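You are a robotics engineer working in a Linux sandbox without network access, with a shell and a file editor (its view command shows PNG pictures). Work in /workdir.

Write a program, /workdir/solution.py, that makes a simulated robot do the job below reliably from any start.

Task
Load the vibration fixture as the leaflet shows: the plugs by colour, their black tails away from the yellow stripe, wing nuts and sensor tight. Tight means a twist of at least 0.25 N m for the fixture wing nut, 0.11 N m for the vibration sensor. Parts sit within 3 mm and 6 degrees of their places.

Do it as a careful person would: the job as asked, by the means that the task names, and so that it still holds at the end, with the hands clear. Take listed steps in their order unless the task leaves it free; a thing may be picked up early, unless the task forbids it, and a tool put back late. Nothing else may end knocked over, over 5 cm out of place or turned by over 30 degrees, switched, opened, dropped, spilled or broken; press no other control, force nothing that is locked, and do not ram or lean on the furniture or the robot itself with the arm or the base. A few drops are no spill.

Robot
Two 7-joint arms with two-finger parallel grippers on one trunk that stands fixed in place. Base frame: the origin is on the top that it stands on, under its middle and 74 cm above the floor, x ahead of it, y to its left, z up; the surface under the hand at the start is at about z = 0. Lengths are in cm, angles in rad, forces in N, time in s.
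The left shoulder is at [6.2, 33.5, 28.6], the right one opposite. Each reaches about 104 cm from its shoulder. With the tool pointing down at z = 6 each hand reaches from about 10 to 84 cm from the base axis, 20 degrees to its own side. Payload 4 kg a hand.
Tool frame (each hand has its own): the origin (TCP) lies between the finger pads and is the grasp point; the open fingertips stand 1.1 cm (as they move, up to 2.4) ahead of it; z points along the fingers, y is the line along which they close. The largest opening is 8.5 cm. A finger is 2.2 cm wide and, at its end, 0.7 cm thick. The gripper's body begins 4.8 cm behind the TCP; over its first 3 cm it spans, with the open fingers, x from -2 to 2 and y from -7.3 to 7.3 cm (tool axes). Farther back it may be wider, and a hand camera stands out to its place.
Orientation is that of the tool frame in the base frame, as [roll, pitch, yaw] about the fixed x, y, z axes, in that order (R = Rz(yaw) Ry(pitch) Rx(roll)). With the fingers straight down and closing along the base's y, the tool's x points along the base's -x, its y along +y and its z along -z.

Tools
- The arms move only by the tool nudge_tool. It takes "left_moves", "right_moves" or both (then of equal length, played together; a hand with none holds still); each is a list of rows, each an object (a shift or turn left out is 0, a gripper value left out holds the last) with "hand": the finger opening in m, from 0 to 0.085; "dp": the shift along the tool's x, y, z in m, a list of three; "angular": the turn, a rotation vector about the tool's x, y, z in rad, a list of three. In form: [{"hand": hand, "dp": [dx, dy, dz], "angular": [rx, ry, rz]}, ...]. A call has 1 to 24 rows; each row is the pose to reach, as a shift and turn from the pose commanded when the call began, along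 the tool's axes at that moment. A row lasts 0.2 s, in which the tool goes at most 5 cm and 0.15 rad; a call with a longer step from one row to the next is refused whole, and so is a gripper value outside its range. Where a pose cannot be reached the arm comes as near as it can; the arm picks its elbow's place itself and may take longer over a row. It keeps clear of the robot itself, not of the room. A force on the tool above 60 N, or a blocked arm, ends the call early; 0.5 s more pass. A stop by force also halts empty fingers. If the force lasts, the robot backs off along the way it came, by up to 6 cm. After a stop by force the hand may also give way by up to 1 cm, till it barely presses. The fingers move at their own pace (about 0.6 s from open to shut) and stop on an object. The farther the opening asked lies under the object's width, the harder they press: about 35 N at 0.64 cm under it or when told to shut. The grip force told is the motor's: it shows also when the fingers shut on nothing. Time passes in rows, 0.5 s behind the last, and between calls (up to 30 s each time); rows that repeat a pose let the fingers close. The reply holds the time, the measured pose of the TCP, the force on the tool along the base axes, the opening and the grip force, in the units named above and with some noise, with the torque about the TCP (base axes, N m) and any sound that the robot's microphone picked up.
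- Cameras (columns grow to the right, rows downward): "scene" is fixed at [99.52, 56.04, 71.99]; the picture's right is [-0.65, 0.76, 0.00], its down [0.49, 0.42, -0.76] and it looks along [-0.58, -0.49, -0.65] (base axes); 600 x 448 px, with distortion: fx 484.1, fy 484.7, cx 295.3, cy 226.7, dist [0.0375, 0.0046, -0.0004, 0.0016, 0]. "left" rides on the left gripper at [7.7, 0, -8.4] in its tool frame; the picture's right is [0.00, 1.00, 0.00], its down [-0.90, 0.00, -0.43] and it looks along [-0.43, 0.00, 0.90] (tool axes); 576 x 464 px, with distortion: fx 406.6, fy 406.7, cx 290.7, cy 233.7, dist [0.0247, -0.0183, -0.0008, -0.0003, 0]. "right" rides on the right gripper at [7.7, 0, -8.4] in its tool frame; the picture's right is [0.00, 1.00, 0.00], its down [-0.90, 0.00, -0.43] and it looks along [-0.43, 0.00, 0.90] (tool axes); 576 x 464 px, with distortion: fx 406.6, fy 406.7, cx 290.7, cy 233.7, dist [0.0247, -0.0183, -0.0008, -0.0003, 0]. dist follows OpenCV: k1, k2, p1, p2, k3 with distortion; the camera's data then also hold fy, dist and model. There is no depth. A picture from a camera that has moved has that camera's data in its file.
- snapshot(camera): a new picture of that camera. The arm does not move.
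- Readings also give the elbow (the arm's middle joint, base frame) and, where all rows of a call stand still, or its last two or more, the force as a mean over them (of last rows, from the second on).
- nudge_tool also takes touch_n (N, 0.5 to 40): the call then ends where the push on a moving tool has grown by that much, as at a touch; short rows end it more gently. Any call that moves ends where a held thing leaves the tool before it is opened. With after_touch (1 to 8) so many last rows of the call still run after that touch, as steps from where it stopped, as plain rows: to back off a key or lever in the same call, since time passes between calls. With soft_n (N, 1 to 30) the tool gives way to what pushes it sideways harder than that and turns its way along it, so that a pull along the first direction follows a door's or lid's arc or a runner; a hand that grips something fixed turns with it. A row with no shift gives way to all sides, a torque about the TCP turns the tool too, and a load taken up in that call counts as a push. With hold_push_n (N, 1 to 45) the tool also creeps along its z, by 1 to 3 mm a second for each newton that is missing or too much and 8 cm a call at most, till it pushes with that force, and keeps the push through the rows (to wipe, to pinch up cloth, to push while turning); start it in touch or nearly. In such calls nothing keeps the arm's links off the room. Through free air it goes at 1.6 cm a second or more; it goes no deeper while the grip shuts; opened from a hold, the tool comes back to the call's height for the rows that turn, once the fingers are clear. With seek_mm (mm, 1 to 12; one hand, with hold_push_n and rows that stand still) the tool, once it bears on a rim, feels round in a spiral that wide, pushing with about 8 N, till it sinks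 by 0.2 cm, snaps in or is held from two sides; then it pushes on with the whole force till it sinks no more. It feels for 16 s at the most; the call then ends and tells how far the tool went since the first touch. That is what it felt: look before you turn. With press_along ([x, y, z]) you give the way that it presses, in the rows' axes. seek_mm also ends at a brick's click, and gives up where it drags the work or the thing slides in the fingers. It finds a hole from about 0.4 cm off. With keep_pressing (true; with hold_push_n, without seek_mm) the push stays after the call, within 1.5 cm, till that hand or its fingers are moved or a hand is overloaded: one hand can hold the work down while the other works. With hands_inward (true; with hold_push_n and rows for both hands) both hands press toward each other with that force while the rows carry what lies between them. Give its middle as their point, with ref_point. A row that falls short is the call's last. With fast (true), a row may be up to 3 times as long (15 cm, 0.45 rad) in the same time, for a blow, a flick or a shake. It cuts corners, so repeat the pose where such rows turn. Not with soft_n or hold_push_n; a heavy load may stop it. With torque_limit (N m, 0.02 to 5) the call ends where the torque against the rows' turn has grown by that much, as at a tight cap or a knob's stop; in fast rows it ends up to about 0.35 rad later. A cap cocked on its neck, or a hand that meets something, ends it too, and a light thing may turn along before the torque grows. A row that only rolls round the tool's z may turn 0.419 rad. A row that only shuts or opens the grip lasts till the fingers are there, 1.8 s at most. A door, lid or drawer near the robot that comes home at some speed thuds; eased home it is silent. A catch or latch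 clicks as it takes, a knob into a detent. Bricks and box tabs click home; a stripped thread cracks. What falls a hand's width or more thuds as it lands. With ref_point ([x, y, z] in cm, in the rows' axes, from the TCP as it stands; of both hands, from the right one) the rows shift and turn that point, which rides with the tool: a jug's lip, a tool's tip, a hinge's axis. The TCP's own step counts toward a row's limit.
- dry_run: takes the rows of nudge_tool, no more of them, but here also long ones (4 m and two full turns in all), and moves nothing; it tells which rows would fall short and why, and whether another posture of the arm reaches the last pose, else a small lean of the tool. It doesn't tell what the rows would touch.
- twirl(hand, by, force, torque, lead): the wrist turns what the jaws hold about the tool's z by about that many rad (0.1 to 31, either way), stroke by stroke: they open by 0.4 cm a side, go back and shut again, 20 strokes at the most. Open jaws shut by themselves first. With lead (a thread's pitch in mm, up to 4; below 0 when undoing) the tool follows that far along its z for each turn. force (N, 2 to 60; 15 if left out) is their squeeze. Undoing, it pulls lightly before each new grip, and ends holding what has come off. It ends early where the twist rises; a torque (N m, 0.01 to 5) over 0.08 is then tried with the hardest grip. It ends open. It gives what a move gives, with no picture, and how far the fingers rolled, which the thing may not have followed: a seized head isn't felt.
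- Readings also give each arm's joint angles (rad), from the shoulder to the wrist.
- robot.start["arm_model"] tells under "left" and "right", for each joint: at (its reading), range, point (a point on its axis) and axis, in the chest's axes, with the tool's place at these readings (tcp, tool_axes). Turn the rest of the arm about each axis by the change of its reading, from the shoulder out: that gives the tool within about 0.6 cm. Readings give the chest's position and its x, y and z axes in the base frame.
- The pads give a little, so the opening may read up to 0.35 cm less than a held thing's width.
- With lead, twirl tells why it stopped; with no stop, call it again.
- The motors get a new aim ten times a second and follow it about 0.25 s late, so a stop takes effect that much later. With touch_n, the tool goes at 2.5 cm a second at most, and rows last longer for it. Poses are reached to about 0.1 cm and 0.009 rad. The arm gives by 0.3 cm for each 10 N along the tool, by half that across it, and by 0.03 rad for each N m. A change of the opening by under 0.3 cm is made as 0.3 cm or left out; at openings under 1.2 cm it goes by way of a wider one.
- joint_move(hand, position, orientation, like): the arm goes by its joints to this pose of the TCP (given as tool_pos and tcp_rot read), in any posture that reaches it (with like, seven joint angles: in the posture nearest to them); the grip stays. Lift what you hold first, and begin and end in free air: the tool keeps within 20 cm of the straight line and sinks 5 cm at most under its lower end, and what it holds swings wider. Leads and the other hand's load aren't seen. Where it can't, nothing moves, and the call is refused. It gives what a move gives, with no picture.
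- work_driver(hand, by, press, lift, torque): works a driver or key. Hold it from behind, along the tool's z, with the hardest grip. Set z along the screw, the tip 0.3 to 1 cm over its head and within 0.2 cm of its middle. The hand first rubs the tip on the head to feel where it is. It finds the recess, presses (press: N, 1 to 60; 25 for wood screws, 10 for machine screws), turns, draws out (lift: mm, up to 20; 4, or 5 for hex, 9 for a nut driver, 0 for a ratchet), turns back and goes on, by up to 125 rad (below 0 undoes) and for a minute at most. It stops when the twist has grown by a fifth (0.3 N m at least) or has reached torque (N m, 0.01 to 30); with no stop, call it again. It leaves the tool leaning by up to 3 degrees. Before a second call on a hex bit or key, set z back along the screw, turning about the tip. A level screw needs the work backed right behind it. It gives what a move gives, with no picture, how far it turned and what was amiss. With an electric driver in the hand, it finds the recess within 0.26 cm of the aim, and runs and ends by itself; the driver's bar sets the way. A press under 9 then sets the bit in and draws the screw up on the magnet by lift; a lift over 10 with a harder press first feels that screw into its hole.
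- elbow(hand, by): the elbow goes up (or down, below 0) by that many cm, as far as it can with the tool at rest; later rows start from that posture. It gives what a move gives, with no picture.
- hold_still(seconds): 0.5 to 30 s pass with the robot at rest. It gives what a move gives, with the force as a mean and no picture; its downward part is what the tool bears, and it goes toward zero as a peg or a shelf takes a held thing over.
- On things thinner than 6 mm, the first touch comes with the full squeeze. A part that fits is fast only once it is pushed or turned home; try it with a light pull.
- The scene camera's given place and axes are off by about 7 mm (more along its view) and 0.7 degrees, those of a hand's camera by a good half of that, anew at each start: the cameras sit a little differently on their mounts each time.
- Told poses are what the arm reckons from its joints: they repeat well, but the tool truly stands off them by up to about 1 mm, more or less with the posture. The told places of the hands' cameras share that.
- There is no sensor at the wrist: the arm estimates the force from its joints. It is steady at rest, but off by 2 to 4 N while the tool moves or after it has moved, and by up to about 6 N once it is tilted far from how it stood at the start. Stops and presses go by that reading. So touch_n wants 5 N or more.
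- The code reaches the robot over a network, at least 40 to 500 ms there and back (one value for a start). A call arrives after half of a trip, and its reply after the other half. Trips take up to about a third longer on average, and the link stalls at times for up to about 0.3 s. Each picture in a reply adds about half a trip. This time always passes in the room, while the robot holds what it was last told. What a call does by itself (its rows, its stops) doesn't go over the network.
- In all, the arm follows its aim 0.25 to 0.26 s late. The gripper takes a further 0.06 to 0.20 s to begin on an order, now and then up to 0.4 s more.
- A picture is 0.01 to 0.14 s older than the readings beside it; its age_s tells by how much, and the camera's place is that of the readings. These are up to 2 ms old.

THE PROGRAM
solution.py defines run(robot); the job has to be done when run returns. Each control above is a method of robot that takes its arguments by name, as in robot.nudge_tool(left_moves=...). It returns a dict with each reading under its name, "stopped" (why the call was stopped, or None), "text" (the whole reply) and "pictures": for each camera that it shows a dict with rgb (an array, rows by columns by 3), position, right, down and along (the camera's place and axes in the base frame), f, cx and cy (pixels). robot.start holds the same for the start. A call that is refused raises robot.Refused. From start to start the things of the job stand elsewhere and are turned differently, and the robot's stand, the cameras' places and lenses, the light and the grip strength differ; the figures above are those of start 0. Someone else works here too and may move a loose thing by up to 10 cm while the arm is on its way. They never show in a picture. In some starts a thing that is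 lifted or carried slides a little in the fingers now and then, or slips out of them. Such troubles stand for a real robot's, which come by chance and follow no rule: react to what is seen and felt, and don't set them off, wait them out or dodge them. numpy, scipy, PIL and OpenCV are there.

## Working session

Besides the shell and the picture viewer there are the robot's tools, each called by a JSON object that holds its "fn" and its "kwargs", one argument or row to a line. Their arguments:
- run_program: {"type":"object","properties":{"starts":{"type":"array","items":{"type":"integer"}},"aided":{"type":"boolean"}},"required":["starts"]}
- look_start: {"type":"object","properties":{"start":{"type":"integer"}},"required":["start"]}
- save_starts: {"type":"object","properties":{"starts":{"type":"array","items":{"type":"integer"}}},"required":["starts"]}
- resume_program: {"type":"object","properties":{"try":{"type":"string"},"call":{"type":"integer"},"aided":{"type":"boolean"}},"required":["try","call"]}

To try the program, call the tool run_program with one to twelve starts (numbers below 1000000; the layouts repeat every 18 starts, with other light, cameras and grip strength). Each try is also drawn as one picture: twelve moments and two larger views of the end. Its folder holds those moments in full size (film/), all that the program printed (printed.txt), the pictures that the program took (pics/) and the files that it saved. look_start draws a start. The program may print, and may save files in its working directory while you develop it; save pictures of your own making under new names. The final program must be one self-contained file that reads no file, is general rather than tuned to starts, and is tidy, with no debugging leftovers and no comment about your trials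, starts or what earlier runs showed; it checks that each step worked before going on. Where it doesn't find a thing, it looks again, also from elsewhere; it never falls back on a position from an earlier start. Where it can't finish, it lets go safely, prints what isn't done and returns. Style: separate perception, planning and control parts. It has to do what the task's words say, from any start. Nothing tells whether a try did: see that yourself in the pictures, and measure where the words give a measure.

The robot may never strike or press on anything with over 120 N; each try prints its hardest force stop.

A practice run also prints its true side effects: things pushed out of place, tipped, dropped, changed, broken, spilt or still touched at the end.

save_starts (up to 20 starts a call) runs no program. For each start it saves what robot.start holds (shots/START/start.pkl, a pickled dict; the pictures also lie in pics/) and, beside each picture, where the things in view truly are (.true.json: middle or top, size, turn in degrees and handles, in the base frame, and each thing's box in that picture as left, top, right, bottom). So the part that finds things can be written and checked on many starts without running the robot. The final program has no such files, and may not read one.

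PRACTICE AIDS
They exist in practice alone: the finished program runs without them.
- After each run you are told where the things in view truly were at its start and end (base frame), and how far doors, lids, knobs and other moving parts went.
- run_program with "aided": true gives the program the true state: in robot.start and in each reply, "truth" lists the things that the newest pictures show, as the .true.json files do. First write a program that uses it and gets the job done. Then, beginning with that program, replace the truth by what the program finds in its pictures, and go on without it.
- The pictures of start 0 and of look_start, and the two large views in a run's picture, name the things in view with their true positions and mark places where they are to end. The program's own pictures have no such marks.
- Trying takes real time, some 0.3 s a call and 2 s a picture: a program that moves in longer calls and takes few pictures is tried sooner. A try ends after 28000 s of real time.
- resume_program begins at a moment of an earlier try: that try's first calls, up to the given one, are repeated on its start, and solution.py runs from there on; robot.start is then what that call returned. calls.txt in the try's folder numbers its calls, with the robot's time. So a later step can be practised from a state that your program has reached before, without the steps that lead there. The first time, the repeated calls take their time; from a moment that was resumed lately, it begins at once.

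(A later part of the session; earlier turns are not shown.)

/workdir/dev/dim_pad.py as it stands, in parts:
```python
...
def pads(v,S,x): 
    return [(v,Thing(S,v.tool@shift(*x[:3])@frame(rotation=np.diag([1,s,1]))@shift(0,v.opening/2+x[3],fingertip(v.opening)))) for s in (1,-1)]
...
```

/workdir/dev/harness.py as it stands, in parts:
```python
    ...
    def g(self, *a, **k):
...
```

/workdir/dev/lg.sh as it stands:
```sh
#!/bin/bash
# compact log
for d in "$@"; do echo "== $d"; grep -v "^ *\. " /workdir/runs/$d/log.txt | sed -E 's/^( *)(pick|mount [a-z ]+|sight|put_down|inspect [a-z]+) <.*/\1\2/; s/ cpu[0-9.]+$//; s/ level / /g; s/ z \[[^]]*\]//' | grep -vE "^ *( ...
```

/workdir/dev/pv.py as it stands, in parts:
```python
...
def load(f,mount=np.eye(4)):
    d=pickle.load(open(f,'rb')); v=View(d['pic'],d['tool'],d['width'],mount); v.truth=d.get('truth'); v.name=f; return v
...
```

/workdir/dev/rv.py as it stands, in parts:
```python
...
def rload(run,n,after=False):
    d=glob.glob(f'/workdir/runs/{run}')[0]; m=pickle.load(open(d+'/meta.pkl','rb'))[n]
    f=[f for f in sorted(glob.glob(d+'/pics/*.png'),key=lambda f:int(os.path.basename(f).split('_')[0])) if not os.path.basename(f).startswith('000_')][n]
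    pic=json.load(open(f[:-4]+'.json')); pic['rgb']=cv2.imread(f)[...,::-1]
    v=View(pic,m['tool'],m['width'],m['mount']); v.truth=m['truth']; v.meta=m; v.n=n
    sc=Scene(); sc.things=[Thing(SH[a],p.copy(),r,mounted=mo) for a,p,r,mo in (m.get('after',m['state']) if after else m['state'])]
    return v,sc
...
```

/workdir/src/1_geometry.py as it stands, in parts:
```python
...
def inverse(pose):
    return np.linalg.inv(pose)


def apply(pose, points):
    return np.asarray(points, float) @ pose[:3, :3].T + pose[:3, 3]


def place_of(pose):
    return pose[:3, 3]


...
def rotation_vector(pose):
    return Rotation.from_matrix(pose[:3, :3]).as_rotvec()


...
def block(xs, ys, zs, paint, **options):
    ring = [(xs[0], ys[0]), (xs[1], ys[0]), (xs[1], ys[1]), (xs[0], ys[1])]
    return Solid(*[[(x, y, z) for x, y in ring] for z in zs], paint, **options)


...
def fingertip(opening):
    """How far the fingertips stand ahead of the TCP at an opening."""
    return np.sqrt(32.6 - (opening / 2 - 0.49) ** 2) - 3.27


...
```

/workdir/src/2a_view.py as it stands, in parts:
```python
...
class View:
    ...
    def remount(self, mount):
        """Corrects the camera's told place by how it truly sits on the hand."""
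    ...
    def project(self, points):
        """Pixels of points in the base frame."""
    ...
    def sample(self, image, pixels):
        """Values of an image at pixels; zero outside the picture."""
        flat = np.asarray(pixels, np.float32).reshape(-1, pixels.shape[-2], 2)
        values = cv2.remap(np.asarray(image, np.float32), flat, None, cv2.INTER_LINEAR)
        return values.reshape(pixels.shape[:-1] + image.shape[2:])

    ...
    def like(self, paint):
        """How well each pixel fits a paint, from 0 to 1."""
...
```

View /workdir/pics/m.png

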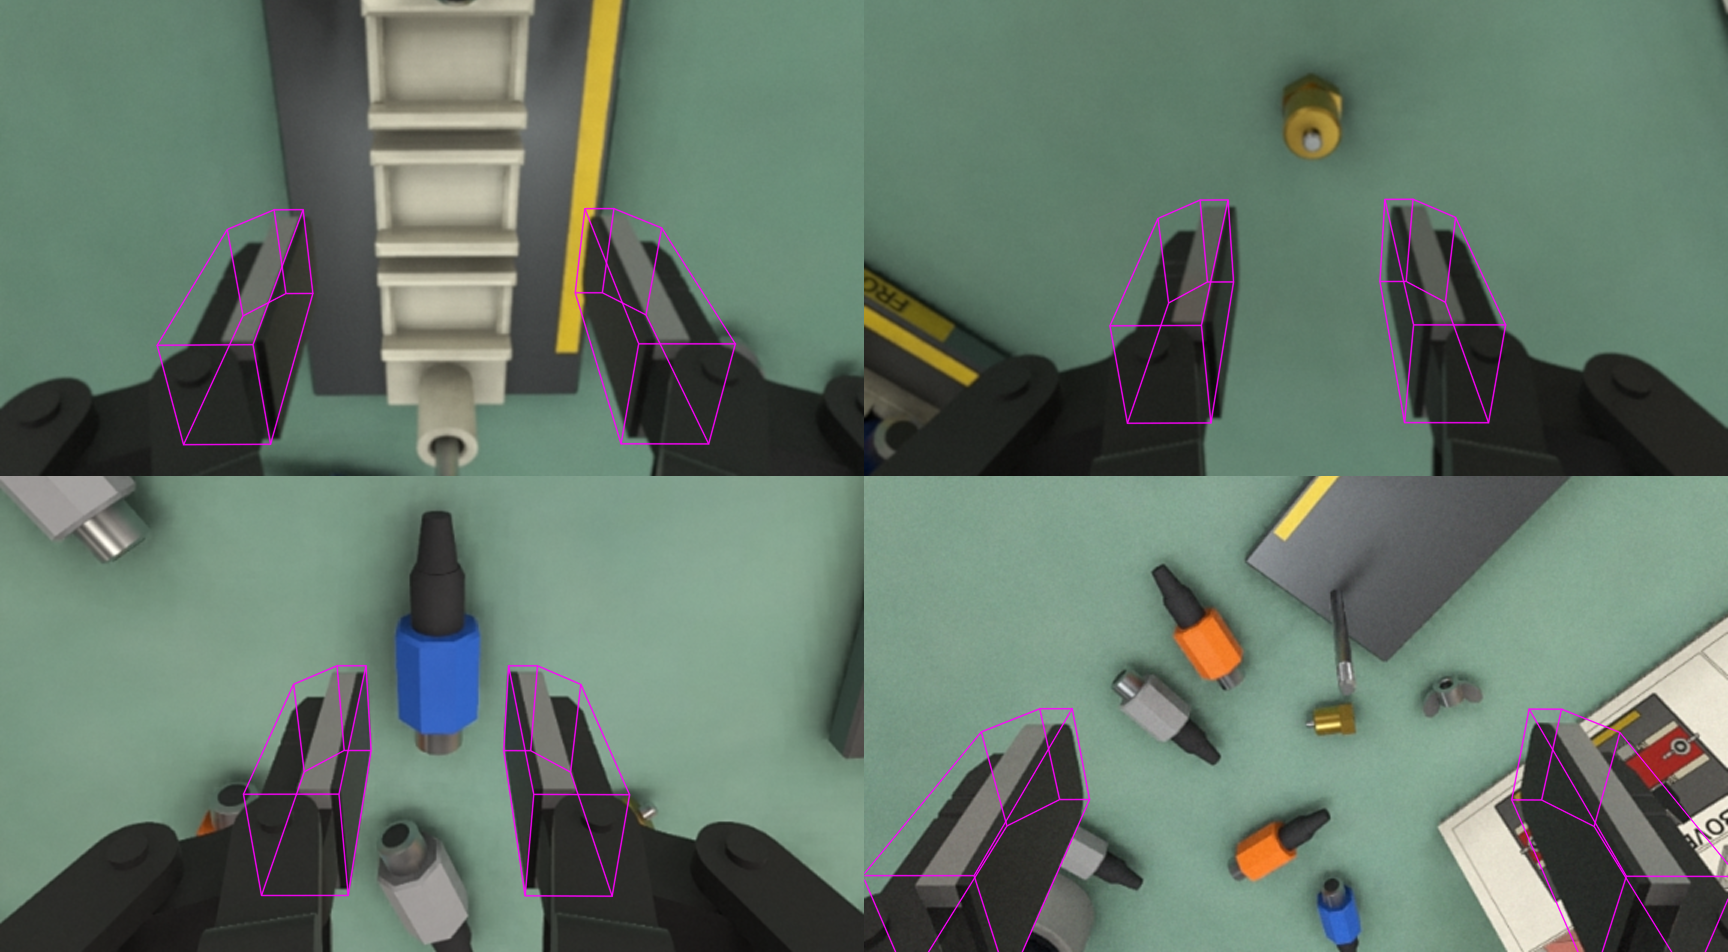

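```bash
cd /workdir && cat > dev/pads.py <<'E'
exec(open('/workdir/dev/rv.py').read().split("if __name__")[0])
def pad_shape(opening):
    tip, half = fingertip(opening), opening / 2
    S=[block((-1.1,1.1),(side*half,side*(half+0.55)),(tip-3.75,tip),'dark') for side in (-1,1)]
    return S
def pad_points(opening):
    tip, half = fingertip(opening), opening / 2
    P=[];O=[];G=[]
    for s in (-1,1):
        for x in np.linspace(-0.9,0.9,10): P.append((x,s*half,tip)); O.append((0,-s,0)); G.append(0+(s>0))
        for z in np.linspace(0.3,2.8,10): P.append((-1.1,s*half,tip-z)); O.append((0,-s,0)); G.append(2+(s>0))
        for y in np.linspace(0.12,0.5,5): P.append((1.1,s*(half+y),tip)); O.append((0,0,1)); G.append(4+(s>0))
    return np.array(P),np.array(O),np.array(G)
def measure(v):
    P,O,G=pad_points(v.opening)
    steps=np.arange(-0.5,0.501,0.0125)
    L=v.project(apply(v.tool,P[:,None]+steps[None,:,None]*O[:,None]))
    m=v.sample(v.like('mat'),L); g=v.sample(v.rgb[...,1],L)
    d=g[:,4:]-g[:,:-4]; out=[]
    for i in range(len(P)):
        ok=np.array([m[i,min(k+10,len(steps)-1)]>0.9 for k in range(d.shape[1])])
        k=np.argmax(d[i]*ok)
        if d[i,k]*ok[k]<10: out.append(np.nan); continue
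        w=np.maximum(d[i,max(k-3,0):k+4]-0.5*d[i,k],0); out.append((w@steps[2:-2][max(k-3,0):k+4])/w.sum())
    out=np.array(out)
    return np.array([np.nanmedian(out[G==j]) if np.isfinite(out[G==j]).sum()>2 else np.nan for j in range(6)])
import warnings; warnings.simplefilter('ignore')
if __name__=='__main__':
  for run in sys.argv[1:]:
    meta=pickle.load(open(f'/workdir/runs/{run}/meta.pkl','rb'))
    for side in ('left','right'):
        ns=[i for i,m in enumerate(meta) if m['side']==side and not np.allclose(m['mount'],np.eye(4))]
        if not ns: continue
        mount=meta[ns[0]]['mount']
        line=f'{run:12s} {side:5s}'
        for lo,hi in ((8.3,9),(2.85,3.4)):
            R=[]
            for i in [i for i,m in enumerate(meta) if m['side']==side and lo<m['width']<hi and abs(m['width']-3.15)>0.1][:7]:
                v,_=rload(run,i); v.remount(mount); R.append(measure(v))
            if not R: continue
            R=np.array(R); r=np.nanmedian(R,0)
            line+=f' | y {(r[0]-r[1])/2:+.3f} {(r[2]-r[3])/2:+.3f} (sd {np.nanstd((R[:,0]-R[:,1])/2):.3f}) gap {(r[0]+r[1])/2:+.3f} {(r[2]+r[3])/2:+.3f} tip {r[4]:+.2f} {r[5]:+.2f}'
        print(line,flush=True)
E
python dev/pads.py 025_start0 025_start3 025_start8 025_start14 026_start0 026_start3 026_start4 026_start8 026_start11 026_start14 027_start2 027_start7 027_start13 027_start15
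```

```text
025_start0   left  | y +0.080 +0.078 (sd 0.016) gap +0.047 +0.006 tip -0.27 -0.29 | y +0.056 +0.053 (sd 0.024) gap -0.010 -0.015 tip -0.31 -0.35
025_start0   right | y +0.064 +0.070 (sd 0.015) gap -0.006 +0.005 tip -0.46 -0.41 | y +0.103 +0.122 (sd 0.030) gap -0.011 -0.006 tip -0.45 -0.46
025_start3   left  | y -0.059 -0.064 (sd 0.088) gap -0.034 +0.007 tip -0.44 -0.42 | y -0.093 +0.064 (sd 0.010) gap -0.018 +0.148 tip -0.40 -0.38
025_start3   right | y +0.011 -0.015 (sd 0.026) gap +0.008 -0.001 tip -0.25 -0.26 | y +0.039 +0.048 (sd 0.063) gap -0.003 -0.021 tip -0.31 -0.29
025_start8   left  | y +0.023 +0.014 (sd 0.015) gap +0.028 +0.027 tip -0.32 -0.34 | y -0.006 +0.020 (sd 0.034) gap -0.007 -0.001 tip -0.36 -0.38
025_start8   right | y -0.056 -0.070 (sd 0.022) gap +0.041 -0.009 tip -0.26 -0.34 | y +0.093 +0.088 (sd 0.070) gap -0.007 -0.013 tip -0.31 -0.33
025_start14  right | y -0.025 -0.047 (sd 0.040) gap +0.025 +0.031 tip -0.41 -0.46
026_start0   left  | y +0.062 +0.068 (sd 0.016) gap +0.025 +0.034 tip -0.41 -0.38
026_start0   right | y +0.065 +0.045 (sd 0.026) gap -0.021 +0.014 tip -0.46 -0.43
026_start3   left  | y -0.054 -0.060 (sd 0.080) gap -0.031 +0.007 tip -0.47 -0.45
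026_start4   left  | y -0.039 -0.049 (sd 0.029) gap -0.019 +0.013 tip -0.44 +0.20 | y -0.095 -0.103 (sd 0.063) gap -0.020 -0.015 tip -0.39 -0.41
026_start4   right | y -0.106 -0.050 (sd 0.000) gap +0.066 +0.013 tip -0.31 -0.11 | y +0.027 +0.037 (sd 0.020) gap -0.029 -0.027 tip -0.35 -0.31
026_start8   left  | y +0.020 +0.026 (sd 0.018) gap +0.021 +0.027 tip -0.35 -0.34
026_start8   right | y -0.052 -0.070 (sd 0.036) gap +0.046 -0.045 tip -0.11 -0.18
026_start11  left  | y -0.009 +0.015 (sd 0.025) gap -0.011 -0.004 tip -0.40 -0.36 | y +0.030 +0.007 (sd 0.040) gap -0.015 -0.001 tip -0.45 -0.44
026_start11  right | y +0.032 +0.042 (sd 0.028) gap -0.007 +0.002 tip -0.39 -0.37 | y -0.027 -0.027 (sd 0.035) gap -0.008 +0.002 tip -0.39 -0.39
026_start14  left  | y +0.059 +0.058 (sd 0.093) gap -0.007 +0.044 tip -0.47 +nan | y +0.058 +0.047 (sd 0.024) gap -0.028 +0.015 tip +nan +nan
026_start14  right | y -0.048 -0.075 (sd 0.051) gap +0.036 +0.048 tip -0.41 -0.46 | y -0.128 -0.125 (sd 0.031) gap -0.021 +0.003 tip -0.44 -0.40
027_start2   left  | y -0.039 -0.031 (sd 0.026) gap +0.084 +0.018 tip -0.24 -0.19 | y -0.004 -0.025 (sd 0.019) gap +0.012 -0.002 tip -0.29 -0.26
027_start2   right | y -0.023 -0.015 (sd 0.118) gap +0.120 +0.061 tip -0.25 -0.25 | y -0.085 -0.102 (sd 0.053) gap +0.008 +0.006 tip -0.46 -0.47
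027_start7   left  | y -0.067 -0.069 (sd 0.030) gap -0.009 +0.019 tip -0.44 -0.41 | y -0.087 -0.089 (sd 0.029) gap -0.013 -0.010 tip -0.36 -0.36
027_start7   right | y +0.006 +0.000 (sd 0.000) gap +0.043 +0.002 tip -0.20 -0.27 | y +0.054 +0.063 (sd 0.053) gap -0.006 -0.011 tip -0.32 -0.29
027_start13  left  | y +0.126 +0.132 (sd 0.008) gap +0.031 -0.015 tip -0.21 -0.23 | y +0.105 +0.114 (sd 0.027) gap -0.014 -0.021 tip -0.23 -0.24
027_start13  right | y -0.036 -0.016 (sd 0.031) gap -0.045 +0.007 tip -0.46 -0.45 | y +0.005 +0.008 (sd 0.028) gap -0.026 +0.013 tip -0.47 -0.47
027_start15  left  | y +0.029 +0.025 (sd 0.018) gap -0.010 +0.015 tip -0.43 -0.40 | y +0.025 +0.038 (sd 0.016) gap -0.010 +0.012 tip -0.47 -0.47
027_start15  right | y +0.033 +0.016 (sd 0.034) gap +0.030 +0.006 tip -0.31 -0.37 | y +0.036 +0.040 (sd 0.028) gap -0.007 +0.002 tip -0.36 -0.38
```

```bash
cd /workdir && cat > /tmp/g.py <<'E'
__name__='x'
exec(open('/workdir/dev/pads.py').read())
for run,side in (('025_start3','left'),('027_start2','right'),('027_start13','left')):
    meta=pickle.load(open(f'/workdir/runs/{run}/meta.pkl','rb'))
    ns=[i for i,m in enumerate(meta) if m['side']==side]
    mount=meta[ns[-1]]['mount']; print(run,side,np.round(place_of(mount),2),np.round(np.degrees(rotation_vector(mount)),2))
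    for i in ns[:34]:
        v,_=rload(run,i); v.remount(mount); r=measure(v)
        print(f' {i} w{v.opening:.2f} yz{v.tool[2,1]:+.2f} y {(r[0]-r[1])/2:+.2f} {(r[2]-r[3])/2:+.2f} gap {(r[0]+r[1])/2:+.2f} {(r[2]+r[3])/2:+.2f}',end=' |' if ns.index(i)%3<2 else '\n')
    print()
E
python /tmp/g.py
```

```text
025_start3 left [-0.04  0.21 -0.31] [-0.46  0.16 -0.24]
 0 w8.51 yz-0.00 y +nan +nan gap +nan +nan | 1 w8.51 yz+0.00 y +nan +nan gap +nan +nan | 2 w8.51 yz-0.00 y -0.05 -0.05 gap -0.05 +0.01
 3 w8.51 yz-0.00 y +nan +nan gap +nan +nan | 4 w8.51 yz-0.00 y -0.04 -0.04 gap -0.03 +0.01 | 15 w8.51 yz-0.00 y +0.14 -0.04 gap +0.14 -0.02
 16 w8.51 yz+0.00 y -0.08 -0.08 gap -0.03 -0.00 | 17 w8.51 yz+0.00 y -0.08 -0.08 gap -0.03 +0.00 | 18 w8.51 yz+0.00 y -0.11 -0.10 gap -0.03 -0.01
 19 w8.51 yz-0.00 y -0.10 -0.09 gap -0.01 -0.01 | 20 w8.51 yz+0.00 y -0.05 +nan gap +0.00 +nan | 21 w5.93 yz-0.00 y +nan -0.06 gap +nan +0.02
 22 w8.51 yz+0.00 y -0.07 -0.06 gap -0.04 +0.01 | 23 w5.93 yz+0.00 y -0.07 -0.07 gap -0.02 +0.02 | 24 w4.60 yz+0.00 y +nan +nan gap +nan +nan
 25 w5.89 yz+0.00 y +nan -0.11 gap +nan +0.02 | 37 w3.00 yz-0.00 y -0.08 +0.07 gap -0.01 +0.15 | 38 w1.79 yz+0.00 y +nan -0.09 gap +nan +0.06
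 39 w3.04 yz+0.00 y -0.09 +0.02 gap -0.02 +0.10 | 40 w1.79 yz+0.00 y +nan -0.10 gap +nan +0.06 | 41 w3.04 yz+0.00 y -0.10 +0.06 gap -0.02 +0.15
 42 w1.79 yz-0.00 y +nan -0.09 gap +nan +0.06 | 43 w3.04 yz-0.01 y -0.08 +0.16 gap -0.02 +0.23 | 44 w1.79 yz+0.00 y +nan -0.09 gap +nan +0.06
 45 w3.04 yz-0.00 y -0.10 +nan gap -0.02 +nan | 46 w1.79 yz-0.00 y +nan -0.09 gap +nan +0.06 | 47 w1.79 yz-0.00 y +nan -0.09 gap +nan +0.07
 48 w3.04 yz-0.00 y -0.10 -0.10 gap -0.02 -0.01 |
027_start2 right [-0.01 -0.02 -0.79] [ 0.64  0.38 -0.42]
 5 w8.53 yz-0.00 y +nan +nan gap +nan +nan | 6 w8.53 yz+0.00 y +nan +nan gap +nan +nan | 7 w8.53 yz-0.00 y +nan +nan gap +nan +nan
 8 w8.53 yz-0.00 y +nan +nan gap +nan +nan | 9 w8.53 yz-0.00 y -0.06 -0.07 gap +0.08 +0.03 | 10 w8.53 yz-0.00 y -0.03 +nan gap +0.13 +nan
 11 w8.53 yz-0.00 y +0.20 +0.01 gap +0.25 +0.05 | 12 w8.53 yz-0.00 y +0.04 +0.04 gap +0.06 +0.06 | 13 w8.53 yz+0.00 y -0.02 -0.02 gap +0.07 +0.08
 14 w8.53 yz+0.00 y +nan +nan gap +nan +nan | 27 w3.00 yz-0.00 y +nan +nan gap +nan +nan | 28 w1.80 yz-0.01 y +nan -0.09 gap +nan +0.09
 29 w3.04 yz+0.00 y -0.08 -0.08 gap +0.01 +0.03 | 33 w5.92 yz-0.00 y -0.12 -0.01 gap +0.14 +0.02 | 34 w8.53 yz+0.00 y +nan -0.01 gap +nan +0.05
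 35 w8.53 yz+0.00 y -0.09 -0.05 gap +0.07 +0.12 | 36 w8.53 yz+0.00 y -0.13 -0.15 gap +0.08 +0.03 | 42 w2.96 yz+0.00 y -0.09 -0.10 gap -0.00 -0.02
 43 w1.80 yz+0.00 y +nan -0.11 gap +nan +0.10 | 44 w3.04 yz-0.01 y -0.12 -0.13 gap +0.02 +0.02 | 48 w3.04 yz-0.00 y +0.02 +0.02 gap -0.00 +0.01
 49 w1.80 yz-0.00 y +nan -0.11 gap +nan +0.09 | 50 w3.04 yz+0.00 y -0.12 -0.12 gap +0.01 +0.03 | 51 w4.44 yz-0.00 y -0.01 -0.01 gap +0.02 +0.01
 52 w3.20 yz+0.00 y +nan +nan gap +nan +nan | 53 w4.44 yz+0.00 y +nan +nan gap +nan +nan | 60 w4.64 yz+0.00 y +nan +nan gap +nan +nan
 61 w4.64 yz+0.00 y +nan +nan gap +nan +nan |
027_start13 left [-0.09 -0.12 -0.55] [ 0.04 -0.35  0.23]
 0 w8.51 yz-0.00 y +0.12 +0.13 gap +0.02 -0.01 | 1 w8.51 yz+0.00 y +nan +nan gap +nan +nan | 2 w8.51 yz+0.00 y +0.13 +0.14 gap +0.03 -0.02
 3 w8.51 yz+0.00 y +nan +nan gap +nan +nan | 4 w8.51 yz+0.00 y +0.11 +0.12 gap +0.04 -0.02 | 13 w8.51 yz+0.01 y +nan +nan gap +nan +nan
 14 w8.51 yz-0.00 y +0.13 +0.13 gap +0.04 -0.02 | 15 w8.51 yz-0.00 y +0.15 +0.15 gap +0.04 -0.02 | 16 w8.51 yz-0.00 y +nan +nan gap +nan +nan
 17 w8.51 yz+0.00 y +0.09 +0.10 gap +0.03 +0.00 | 18 w8.51 yz+0.00 y +0.07 +0.08 gap +0.03 -0.01 | 19 w5.91 yz-0.00 y +0.14 +nan gap -0.00 +nan
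 20 w5.84 yz+0.00 y +0.11 +0.12 gap +0.01 -0.04 | 21 w4.60 yz-0.00 y +nan +0.15 gap +nan +0.02 | 22 w5.84 yz+0.00 y +nan +0.14 gap +nan -0.01
 26 w2.99 yz+0.00 y +0.13 +0.14 gap +0.01 -0.01 | 27 w1.79 yz-0.00 y +nan +nan gap +nan +nan | 28 w2.99 yz-0.00 y +nan +0.11 gap +nan -0.02
 29 w2.99 yz-0.00 y +0.10 +0.11 gap -0.01 -0.03 | 30 w8.51 yz+0.00 y +0.13 +0.14 gap +0.02 -0.02 | 31 w8.51 yz-0.00 y +0.08 +nan gap +0.04 +nan
 32 w8.51 yz-0.00 y +0.09 +0.10 gap +0.02 -0.05 | 33 w2.99 yz-0.00 y +0.06 +nan gap -0.05 +nan | 34 w1.79 yz+0.00 y +nan +0.13 gap +nan +0.07
 35 w2.99 yz+0.00 y +0.11 +0.12 gap -0.02 -0.03 | 36 w5.91 yz-0.10 y +0.12 +0.13 gap +0.01 -0.02 | 37 w8.51 yz+0.00 y +0.13 +0.14 gap +0.04 -0.01
 38 w8.51 yz+0.00 y +0.10 +0.11 gap +0.05 -0.03 | 39 w8.51 yz+0.00 y +0.08 +nan gap +0.03 +nan | 40 w5.91 yz-0.00 y +0.10 +0.10 gap +0.00 -0.01
 41 w4.60 yz-0.00 y +nan +nan gap +nan +nan | 42 w5.84 yz+0.00 y +nan +0.14 gap +nan +0.00 | 46 w2.97 yz+0.00 y +0.12 +nan gap -0.00 +nan
 47 w1.77 yz-0.00 y +nan +nan gap +nan +nan |
```

```bash
cd /workdir && cat > /tmp/g.py <<'E'
__name__='x'
exec(open('/workdir/dev/pads.py').read())
for run,side in (('025_start3','left'),('027_start2','right'),('027_start13','left')):
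    meta=pickle.load(open(f'/workdir/runs/{run}/meta.pkl','rb'))
    ns=[i for i,m in enumerate(meta) if m['side']==side]
    A=[]
    for i in ns[:34]:
        v,_=rload(run,i); T=inverse(v.tool)@v.told; p=inverse(v.told)@v.tool
        A.append(np.r_[place_of(T),place_of(p)])
    A=np.array(A); print(run,A.mean(0),A.std(0)); print(np.round(A[:,3]-A[:,3].mean(),2))
E
python /tmp/g.py; cat runs/027_start2/pics/$(ls runs/027_start2/pics | grep json | sed -n 20p); sed -n 5,12p runs/027_start2/calls.txt | cut -c1-300
```

```text
025_start3 [ 7.672 -0.016 -8.423  0.024  3.304 10.903] [0.029 0.021 0.018 0.019 0.038 0.014]
[-0.01  0.02 -0.02  0.01 -0.05 -0.05 -0.   -0.    0.02  0.02 -0.01 -0.03 -0.02 -0.02  0.    0.02 -0.    0.01  0.    0.02  0.02  0.01  0.    0.    0.02  0.    0.01  0.02]
027_start2 [ 7.68   0.029 -8.447 -0.023  3.293 10.931] [0.054 0.061 0.016 0.057 0.044 0.025]
[-0.02 -0.05 -0.06 -0.04  0.04 -0.07 -0.05 -0.08 -0.02  0.06 -0.03  0.05  0.04 -0.03 -0.03  0.06  0.1   0.06  0.07  0.09 -0.06  0.07  0.08 -0.03 -0.05 -0.02 -0.05 -0.05]
027_start13 [ 7.672  0.016 -8.414 -0.014  3.308 10.895] [0.035 0.03  0.02  0.027 0.031 0.021]
[-0.01 -0.02 -0.02 -0.02  0.    0.03 -0.02 -0.04 -0.03  0.03  0.04 -0.04  0.   -0.03 -0.01 -0.03  0.05  0.02  0.01 -0.02  0.04  0.03  0.01 -0.01 -0.01 -0.01 -0.03  0.02  0.04  0.02 -0.01 -0.02 -0.01
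  0.05]
{"position": [56.53, -1.03, 34.34], "right": [-0.4659, -0.8848, 0.0013], "down": [-0.798, 0.4209, 0.4316], "along": [-0.3824, 0.2, -0.9021], "f": 406.6, "cx": 290.7, "cy": 233.7, "fy": 406.7, "dist": [0.0247, -0.0183, -0.0008, -0.0003, 0], "model": "radial", "age_s": 0.067}5 23.2 s nudge_tool
6 24.8 s nudge_tool
7 24.9 s snapshot
8 27.1 s nudge_tool
9 27.9 s nudge_tool
10 28.1 s snapshot
11 30.2 s nudge_tool
12 31.1 s nudge_tool
```

```bash
cd /workdir && for r in 027_start2 027_start7 027_start15 027_start13; do echo "== $r"; dev/lg.sh $r | head -n 215 | grep -E "False|!!|search|relocate|withdraw|let_go|put_back|work_free" | cut -c1-250 | head -n 26; done
```

```text
== 027_start2
  track_part v31 <saddle [52.74, 8.16, 3.18] yaw -106.6 t0 s0.99/0.70> -> False  d[0.0, -0.0, 0.0] r[0.0, 0.0, 0.0] sup0.70 TRUE [52.8, 8.2, 3.2] yaw 73.0 tilt 0
    !! Slipped the saddle slipped out of the fingers
  !! Slipped the saddle slipped out of the fingers
search right <saddle [61.07, 5.8, 14.15] yaw 50.5 t3 s0.99/0.98> [[52.83, 8.25, 5.0]]
  relocate [v34,v35,v36] <saddle [64.6, 4.69, 2.4] yaw 41.0 t6 s0.92/0.92> [61.07, 5.8, 14.15] [[52.83, 8.25, 5.0]] -> True  d[2.0, -3.31, -11.65] r[5.3, 0.1, -9.5] sup0.92 TRUE [64.6, 4.8, 2.5] yaw -139.0 tilt
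  work_free left <saddle [64.59, 4.76, 2.6] yaw 41.2 t6 s0.94/0.91> 12.05
  => work_free True
    !! Slipped the sensor slipped out of the fingers
  !! Slipped the sensor slipped out of the fingers
search left <sensor upright [41.23, 0.61, 10.52] yaw -146.9 t0 s0.80/0.50> [[52.79, 8.31, 9.82]]
  relocate [v71,v72,v73] <sensor upright [40.02, -0.16, 1.56] yaw 79.4 t0 s0.78/0.60> [41.23, 0.61, 10.52] [[52.79, 8.31, 9.82]] -> True  d[1.36, -0.03, -8.97] r[-0.5, 0.1, -133.7] sup0.60 TRUE [40.1, -0.3, 1.6
== 027_start7
  track_part v44 <saddle [45.55, 2.02, 6.78] yaw -175.7 t0 s0.98/0.72> -> False  d[0.0, 0.0, 0.0] r[0.0, 0.0, 0.0] sup0.72 TRUE [45.5, 2.0, 6.8] yaw -176.0 tilt 0
=> pick False
search left <wing nut rolled left [65.0, -5.22, 0.84] yaw 30.1 t0 s0.74/0.64> [[36.89, 1.44, 9.82]]
  relocate [v59,v60,v61] <wing nut rolled left [65.03, -5.22, 0.84] yaw 30.2 t0 s0.79/0.74> [65.0, -5.22, 0.84] [[36.89, 1.44, 9.82]] -> True  d[-0.01, 0.0, 0.02] r[0.0, 0.1, 0.0] sup0.74 TRUE [65.1, -5.3, 0.8]
  !! Slipped the wing nut slipped out of the fingers
search right <wing nut rolled left [65.07, -0.93, 0.67] yaw 30.0 t19 s0.75/0.65> [[36.89, 1.44, 9.82]]
  relocate [v64,v65,v66] <wing nut rolled left [64.8, -0.51, 0.84] yaw 31.1 t0 s0.78/0.76> [65.07, -0.93, 0.67] [[36.89, 1.44, 9.82]] -> True  d[0.47, 0.17, -0.03] r[0.2, 1.2, 19.4] sup0.76 TRUE [64.8, -0.6, 0.
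  !! Slipped the wing nut slipped out of the fingers
search right <wing nut rolled left [68.89, 6.85, 0.4] yaw -30.1 t65 s0.74/0.69> [[36.89, 1.44, 9.82]]
  relocate [v69,v70,v71] <wing nut upright [68.13, 7.21, 1.01] yaw 122.3 t0 s0.83/0.94> [68.89, 6.85, 0.4] [[36.89, 1.44, 9.82]] -> True  d[-0.07, 0.56, 0.27] r[-24.3, 14.7, 61.0] sup0.94 TRUE [68.1, 7.2, 1.0] 
=> pick False
search left <sensor [29.81, -4.66, 0.92] yaw 141.7 t0 s0.93/0.95> [[45.55, 2.14, 9.82]]
  relocate [v77,v78,v79] <sensor [27.11, 4.59, 0.92] yaw 135.6 t0 s0.85/0.81> [29.81, -4.66, 0.92] [[45.55, 2.14, 9.82]] -> True  d[-5.42, 0.35, 7.85] r[0.0, -6.2, 0.3] sup0.81 TRUE [27.2, 4.5, 0.9] yaw 135.0 t
== 027_start15
  => slide_on False
  track_part v45 <saddle [20.88, 3.63, 6.78] yaw -27.6 t0 s0.97/0.58> -> False  d[0.0, 0.0, 0.0] r[0.0, 0.0, 0.0] sup0.58 TRUE [20.9, 3.5, 6.8] yaw -28.0 tilt 0
  !! Slipped the sensor slipped out of the fingers
search left <sensor upright [40.97, -16.94, 4.55] yaw -150.4 t0 s0.86/0.86> [[20.95, 3.34, 9.82]]
  relocate [v65,v66,v67] <sensor upright [40.95, -17.05, 1.56] yaw 146.8 t0 s0.82/0.74> [40.97, -16.94, 4.55] [[20.95, 3.34, 9.82]] -> True  d[0.07, 0.09, -2.99] r[-0.0, -0.0, -62.8] sup0.74 TRUE [41.0, -17.1, 
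== 027_start13
    !! Slipped the grey plug slipped out of the fingers
  !! Slipped the grey plug slipped out of the fingers
search left <grey plug [41.64, 5.12, 9.34] yaw 97.7 t0 s0.82/0.58> [[54.34, 19.59, 3.6]]
  relocate [v30,v31,v32] <grey plug [37.6, 4.63, 1.4] yaw 73.0 t0 s0.83/0.71> [41.64, 5.12, 9.34] [[54.34, 19.59, 3.6]] -> True  d[0.24, 4.61, -7.95] r[0.1, -0.4, -24.7] sup0.71 TRUE [37.6, 4.6, 1.4] yaw -17.0 
  !! Slipped the saddle slipped out of the fingers
search left <saddle [73.02, 19.01, 5.35] yaw 60.2 t0 s0.93/0.96> [[49.72, 18.52, 5.0]]
  relocate [v37,v38,v39] <saddle [74.31, 19.05, 1.78] yaw 65.6 t0 s0.88/0.72> [73.02, 19.01, 5.35] [[49.72, 18.52, 5.0]] -> True  d[0.65, -1.08, -3.58] r[0.3, 0.2, 5.4] sup0.72 TRUE [74.2, 19.0, 1.8] yaw 66.0 t
  => slide_on False
    track_held v70 <wing nut upright [58.29, 20.47, 14.35] yaw -136.5 t0 s0.61/0.14> -> False  d[0.04, -0.01, 0.01] r[-0.0, -0.1, -0.3] sup0.14 TRUE [58.2, 20.4, 14.4] yaw 54.0 tilt 1
    !! Trouble the wing nut is not seen in the fingers
  !! Trouble the wing nut is not seen in the fingers
put_back <T left <wing nut upright [58.29, 20.47, 14.35] yaw -136.5 t0 s0.61/0.14> grip [0.0, 3.14, 0.0, 0.0, 1.69] to [58.4, 20.5, 9.8] seat st3.1 c2.1> <wing nut upright [37.5, -1.08, 1.01] yaw 46.6 t0 s0.00/
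=> put_back True
    track_held v77 <sensor upright [49.79, 18.53, 14.91] yaw -135.7 t0 s0.83/0.17> -> False  d[0.03, 0.02, -0.0] r[-0.0, -0.1, -0.0] sup0.17 TRUE [49.7, 18.5, 14.8] yaw 134.0 tilt 0
    !! Trouble the sensor is not seen in the fingers
  !! Trouble the sensor is not seen in the fingers
put_back <T left <sensor upright [49.79, 18.53, 14.91] yaw -135.7 t0 s0.83/0.17> grip [0.0, 3.14, 0.0, 0.0, 1.9] to [49.8, 18.5, 9.8] seat st3.1 c1.5> <sensor upright [48.91, -5.09, 1.56] yaw 147.7 t0 s0.00/0.0
=> put_back True
    track_held v79 <sensor upright [49.79, 18.54, 14.88] yaw 44.4 t0 s0.83/0.23> -> False  d[-0.04, -0.01, 0.02] r[-0.0, -0.1, 0.0] sup0.23 TRUE [49.7, 18.5, 15.0] yaw -106.0 tilt 1
    !! Trouble the sensor is not seen in the fingers
  !! Trouble the sensor is not seen in the fingers
put_back <T left <sensor upright [49.79, 18.54, 14.88] yaw 44.4 t0 s0.83/0.23> grip [0.0, 0.0, 0.0, 0.0, 1.9] to [49.8, 18.5, 9.8] seat st3.1 c1.4> <sensor upright [48.82, -5.01, 1.56] yaw -150.5 t0 s0.00/0.00>
=> put_back True
```

```bash
cd /workdir && awk '/mount vibration sensor/{c++} c>=2' runs/027_start2/log.txt | cut -c1-190 | sed -E 's/ q \[[^]]*\]//; s/ e \[.*//' | tail -n 56
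```

```text
    track_held v75 <sensor upright [52.76, 8.33, 14.85] yaw 103.5 t0 s0.84/0.43> -> True  d[-0.01, 0.04, -0.03] r[0.5, 0.3, 0.0] sup0.43 TRUE [52.8, 8.2, 14.9] yaw -107.0 tilt 0 z [13.3, 16.
    track_fixture v75 -> True  d[-0.01, 0.0, 0.0] r[0.0, 0.0, 0.0] sup0.68 TRUE [52.9, 8.2, 5.7] yaw -107.0 tilt 0 z [0.0, 11.5] cpu0.4
  => sight v75
  track_part v75 <clamp bar level [52.83, 8.27, 9.55] yaw -106.5 t0 s0.89/0.65> -> True  d[0.03, 0.05, 0.0] r[0.0, 0.0, -0.0] sup0.65 TRUE [52.9, 8.3, 9.6] yaw 73.0 tilt 0 z [8.6, 10.5] cpu0
  start_on left [52.83, 8.27, 9.82]
    . 1081.5 nudge l 5  [52.86, 8.25, 13.76] w 1.88 F [0.4, -0.6, 0.3] Mz 0.24 
    . 1083.3 nudge l 4 {'touch_n': 6.0} [52.87, 8.34, 12.67] w 1.88 F [2.2, 0.0, -0.2] Mz 0.19 row 4 (left hand): TOUCH
  => start_on True
  screw_down left [52.83, 8.27, 9.82] 3.14
    . 1084.3 nudge l 1  [52.86, 8.34, 12.67] w 1.88 F [4.3, 0.3, -2.7] Mz 0.17 
    . 1087.9 nudge l 8 {'torque_limit': 0.25} [52.7, 8.2, 12.65] w 1.88 F [-0.8, -1.6, -1.9] Mz 0.17 
    . 1089.5 nudge l 2 h3.3  [52.87, 8.33, 12.75] w 3.32 F [2.3, 1.0, 0.1] Mz 0.15 
    . 1093.0 nudge l 8  [52.87, 8.23, 12.74] w 3.32 F [2.3, -0.3, 1.1] Mz 0.16 
    . 1094.0 nudge l 1  [52.84, 8.27, 12.72] w 3.32 F [2.4, 0.1, 1.0] Mz 0.19 
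    . 1095.4 nudge l 2 h0.0  [52.83, 8.3, 12.73] w 1.88 F [1.1, 0.1, 0.7] Mz 0.2 
    . 1099.0 nudge l 8 {'torque_limit': 0.25} [52.77, 8.27, 12.66] w 1.88 F [-0.2, -0.7, 1.8] Mz 0.19 
    . 1100.3 nudge l 2 h3.3  [52.86, 8.32, 12.68] w 3.32 F [2.0, 1.4, 1.1] Mz 0.2 
    . 1103.9 nudge l 8  [52.84, 8.37, 12.72] w 3.32 F [1.0, 1.3, -1.1] Mz 0.23 
    . 1104.8 nudge l 1  [52.81, 8.31, 12.7] w 3.32 F [0.5, 1.3, -0.8] Mz 0.24 
    . 1106.2 nudge l 2 h0.0  [52.83, 8.3, 12.72] w 1.88 F [1.4, 0.7, -0.6] Mz 0.22 
    . 1109.7 nudge l 8 {'torque_limit': 0.25} [52.78, 8.25, 12.64] w 1.88 F [-0.6, -1.7, 0.0] Mz 0.21 
    . 1111.0 nudge l 2 h3.3  [52.85, 8.3, 12.64] w 3.32 F [1.6, 0.5, -0.5] Mz 0.13 
    . 1114.5 nudge l 8  [52.87, 8.35, 12.67] w 3.32 F [3.4, 2.1, -0.2] Mz 0.09 
    . 1115.3 nudge l 1  [52.85, 8.33, 12.67] w 3.32 F [3.3, 1.6, -0.2] Mz 0.12 
    . 1116.8 nudge l 2 h0.0  [52.86, 8.32, 12.68] w 1.88 F [3.6, 1.1, -0.1] Mz 0.13 
    . 1120.3 nudge l 8 {'torque_limit': 0.25} [52.77, 8.21, 12.63] w 1.88 F [-0.5, -0.1, 0.0] Mz 0.13 
    . 1121.6 nudge l 2 h3.3  [52.86, 8.35, 12.6] w 3.32 F [1.4, 1.0, -0.1] Mz 0.15 
    . 1125.1 nudge l 8  [52.84, 8.36, 12.63] w 3.32 F [4.0, 0.7, 0.5] Mz 0.18 
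    . 1126.0 nudge l 1  [52.84, 8.34, 12.65] w 3.32 F [4.0, 0.8, 0.6] Mz 0.18 
    . 1127.4 nudge l 2 h0.0  [52.88, 8.34, 12.64] w 1.88 F [4.3, 0.2, 0.6] Mz 0.18 
    . 1131.0 nudge l 8 {'torque_limit': 0.25} [52.77, 8.23, 12.58] w 1.88 F [-0.4, -0.2, 0.6] Mz 0.15 
    . 1132.4 nudge l 2 h3.3  [52.84, 8.34, 12.59] w 3.32 F [0.7, 1.6, 0.8] Mz 0.21 
    . 1136.1 nudge l 8  [52.82, 8.29, 12.55] w 3.32 F [2.3, -0.6, -1.0] Mz 0.16 
    . 1136.9 nudge l 1  [52.83, 8.29, 12.57] w 3.32 F [2.3, -0.4, -0.8] Mz 0.16 
    . 1138.2 nudge l 2 h0.0  [52.83, 8.29, 12.58] w 1.88 F [2.1, -0.3, -0.5] Mz 0.17 
    . 1142.1 nudge l 16 {'torque_limit': 0.25} [52.79, 8.27, 12.52] w 1.93 F [-2.0, -0.6, 1.2] Mz 0.32 
    . 1143.5 nudge l 2 h3.3  [52.87, 8.33, 12.51] w 3.32 F [0.2, 1.7, 0.0] Mz 0.08 
    . 1147.2 nudge l 8  [52.83, 8.28, 12.55] w 3.32 F [2.3, -0.8, -0.5] Mz 0.17 
    . 1148.2 nudge l 1  [52.85, 8.32, 12.56] w 3.32 F [2.5, -0.3, -0.4] Mz 0.21 
    . 1149.7 nudge l 2 h0.0  [52.85, 8.32, 12.56] w 1.88 F [2.6, -0.2, -0.3] Mz 0.21 
    . 1150.7 nudge l 16 {'torque_limit': 0.25} [52.88, 8.35, 12.54] w 1.93 F [0.3, 0.3, 0.0] Mz 0.18 row 2 (left hand): the torque grew by the amount asked
    proves_tight left 
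      . 1151.9 nudge l 2 h3.3  [52.89, 8.35, 12.53] w 3.32 F [0.4, 0.7, -0.3] Mz 0.08 
      . 1153.7 nudge l 2 h1.2  [52.89, 8.35, 12.54] w 1.93 F [0.4, 0.6, -0.2] Mz 0.11 
      . 1154.7 nudge l 9 {'torque_limit': 0.22} [52.91, 8.37, 12.54] w 1.93 F [1.8, 0.4, -0.4] Mz 0.26 row 2 (left hand): the torque grew by the amount asked
    => proves_tight True
  => screw_down True
  . 1156.2 nudge l 2 h3.3  [52.91, 8.38, 12.53] w 3.35 F [1.4, 0.5, -0.6] Mz 0.15 
  . 1157.4 nudge l 2  [52.87, 8.4, 19.57] w 3.35 F [2.7, 1.3, 0.5] Mz 0.18 
  . 1158.3 nudge l 1  [52.87, 8.36, 19.54] w 3.35 F [2.7, 1.3, 0.4] Mz 0.17 
  track_fixture v76 -> True  d[-0.03, 0.0, 0.0] r[0.0, 0.0, 0.1] sup0.70 TRUE [52.9, 8.2, 5.7] yaw -107.0 tilt 0 z [0.0, 11.5] cpu0.3
  track_part v76 <clamp bar level [52.86, 8.28, 9.55] yaw -106.5 t0 s0.89/0.99> -> True  d[0.01, 0.01, 0.0] r[0.0, 0.0, -0.0] sup0.99 TRUE [52.9, 8.3, 9.6] yaw 73.0 tilt 0 z [8.6, 10.5] cpu0
  track_turn v76 <sensor upright [52.86, 8.28, 11.38] yaw -132.4 t0 s0.84/0.80> -> None  d[0.0, 0.0, 0.0] r[0.0, 0.0, 124.1] sup0.80 TRUE [52.9, 8.3, 11.4] yaw -107.0 tilt 0 z [9.8, 13.0] cp
=> mount True
. 1162.9 nudge l 15 h8.5  [30.08, 55.04, 42.02] w 8.53 F [1.9, 0.6, 0.0] Mz 0.16 
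END sim 1162.9 real 1561 cpu 125 undone []
```

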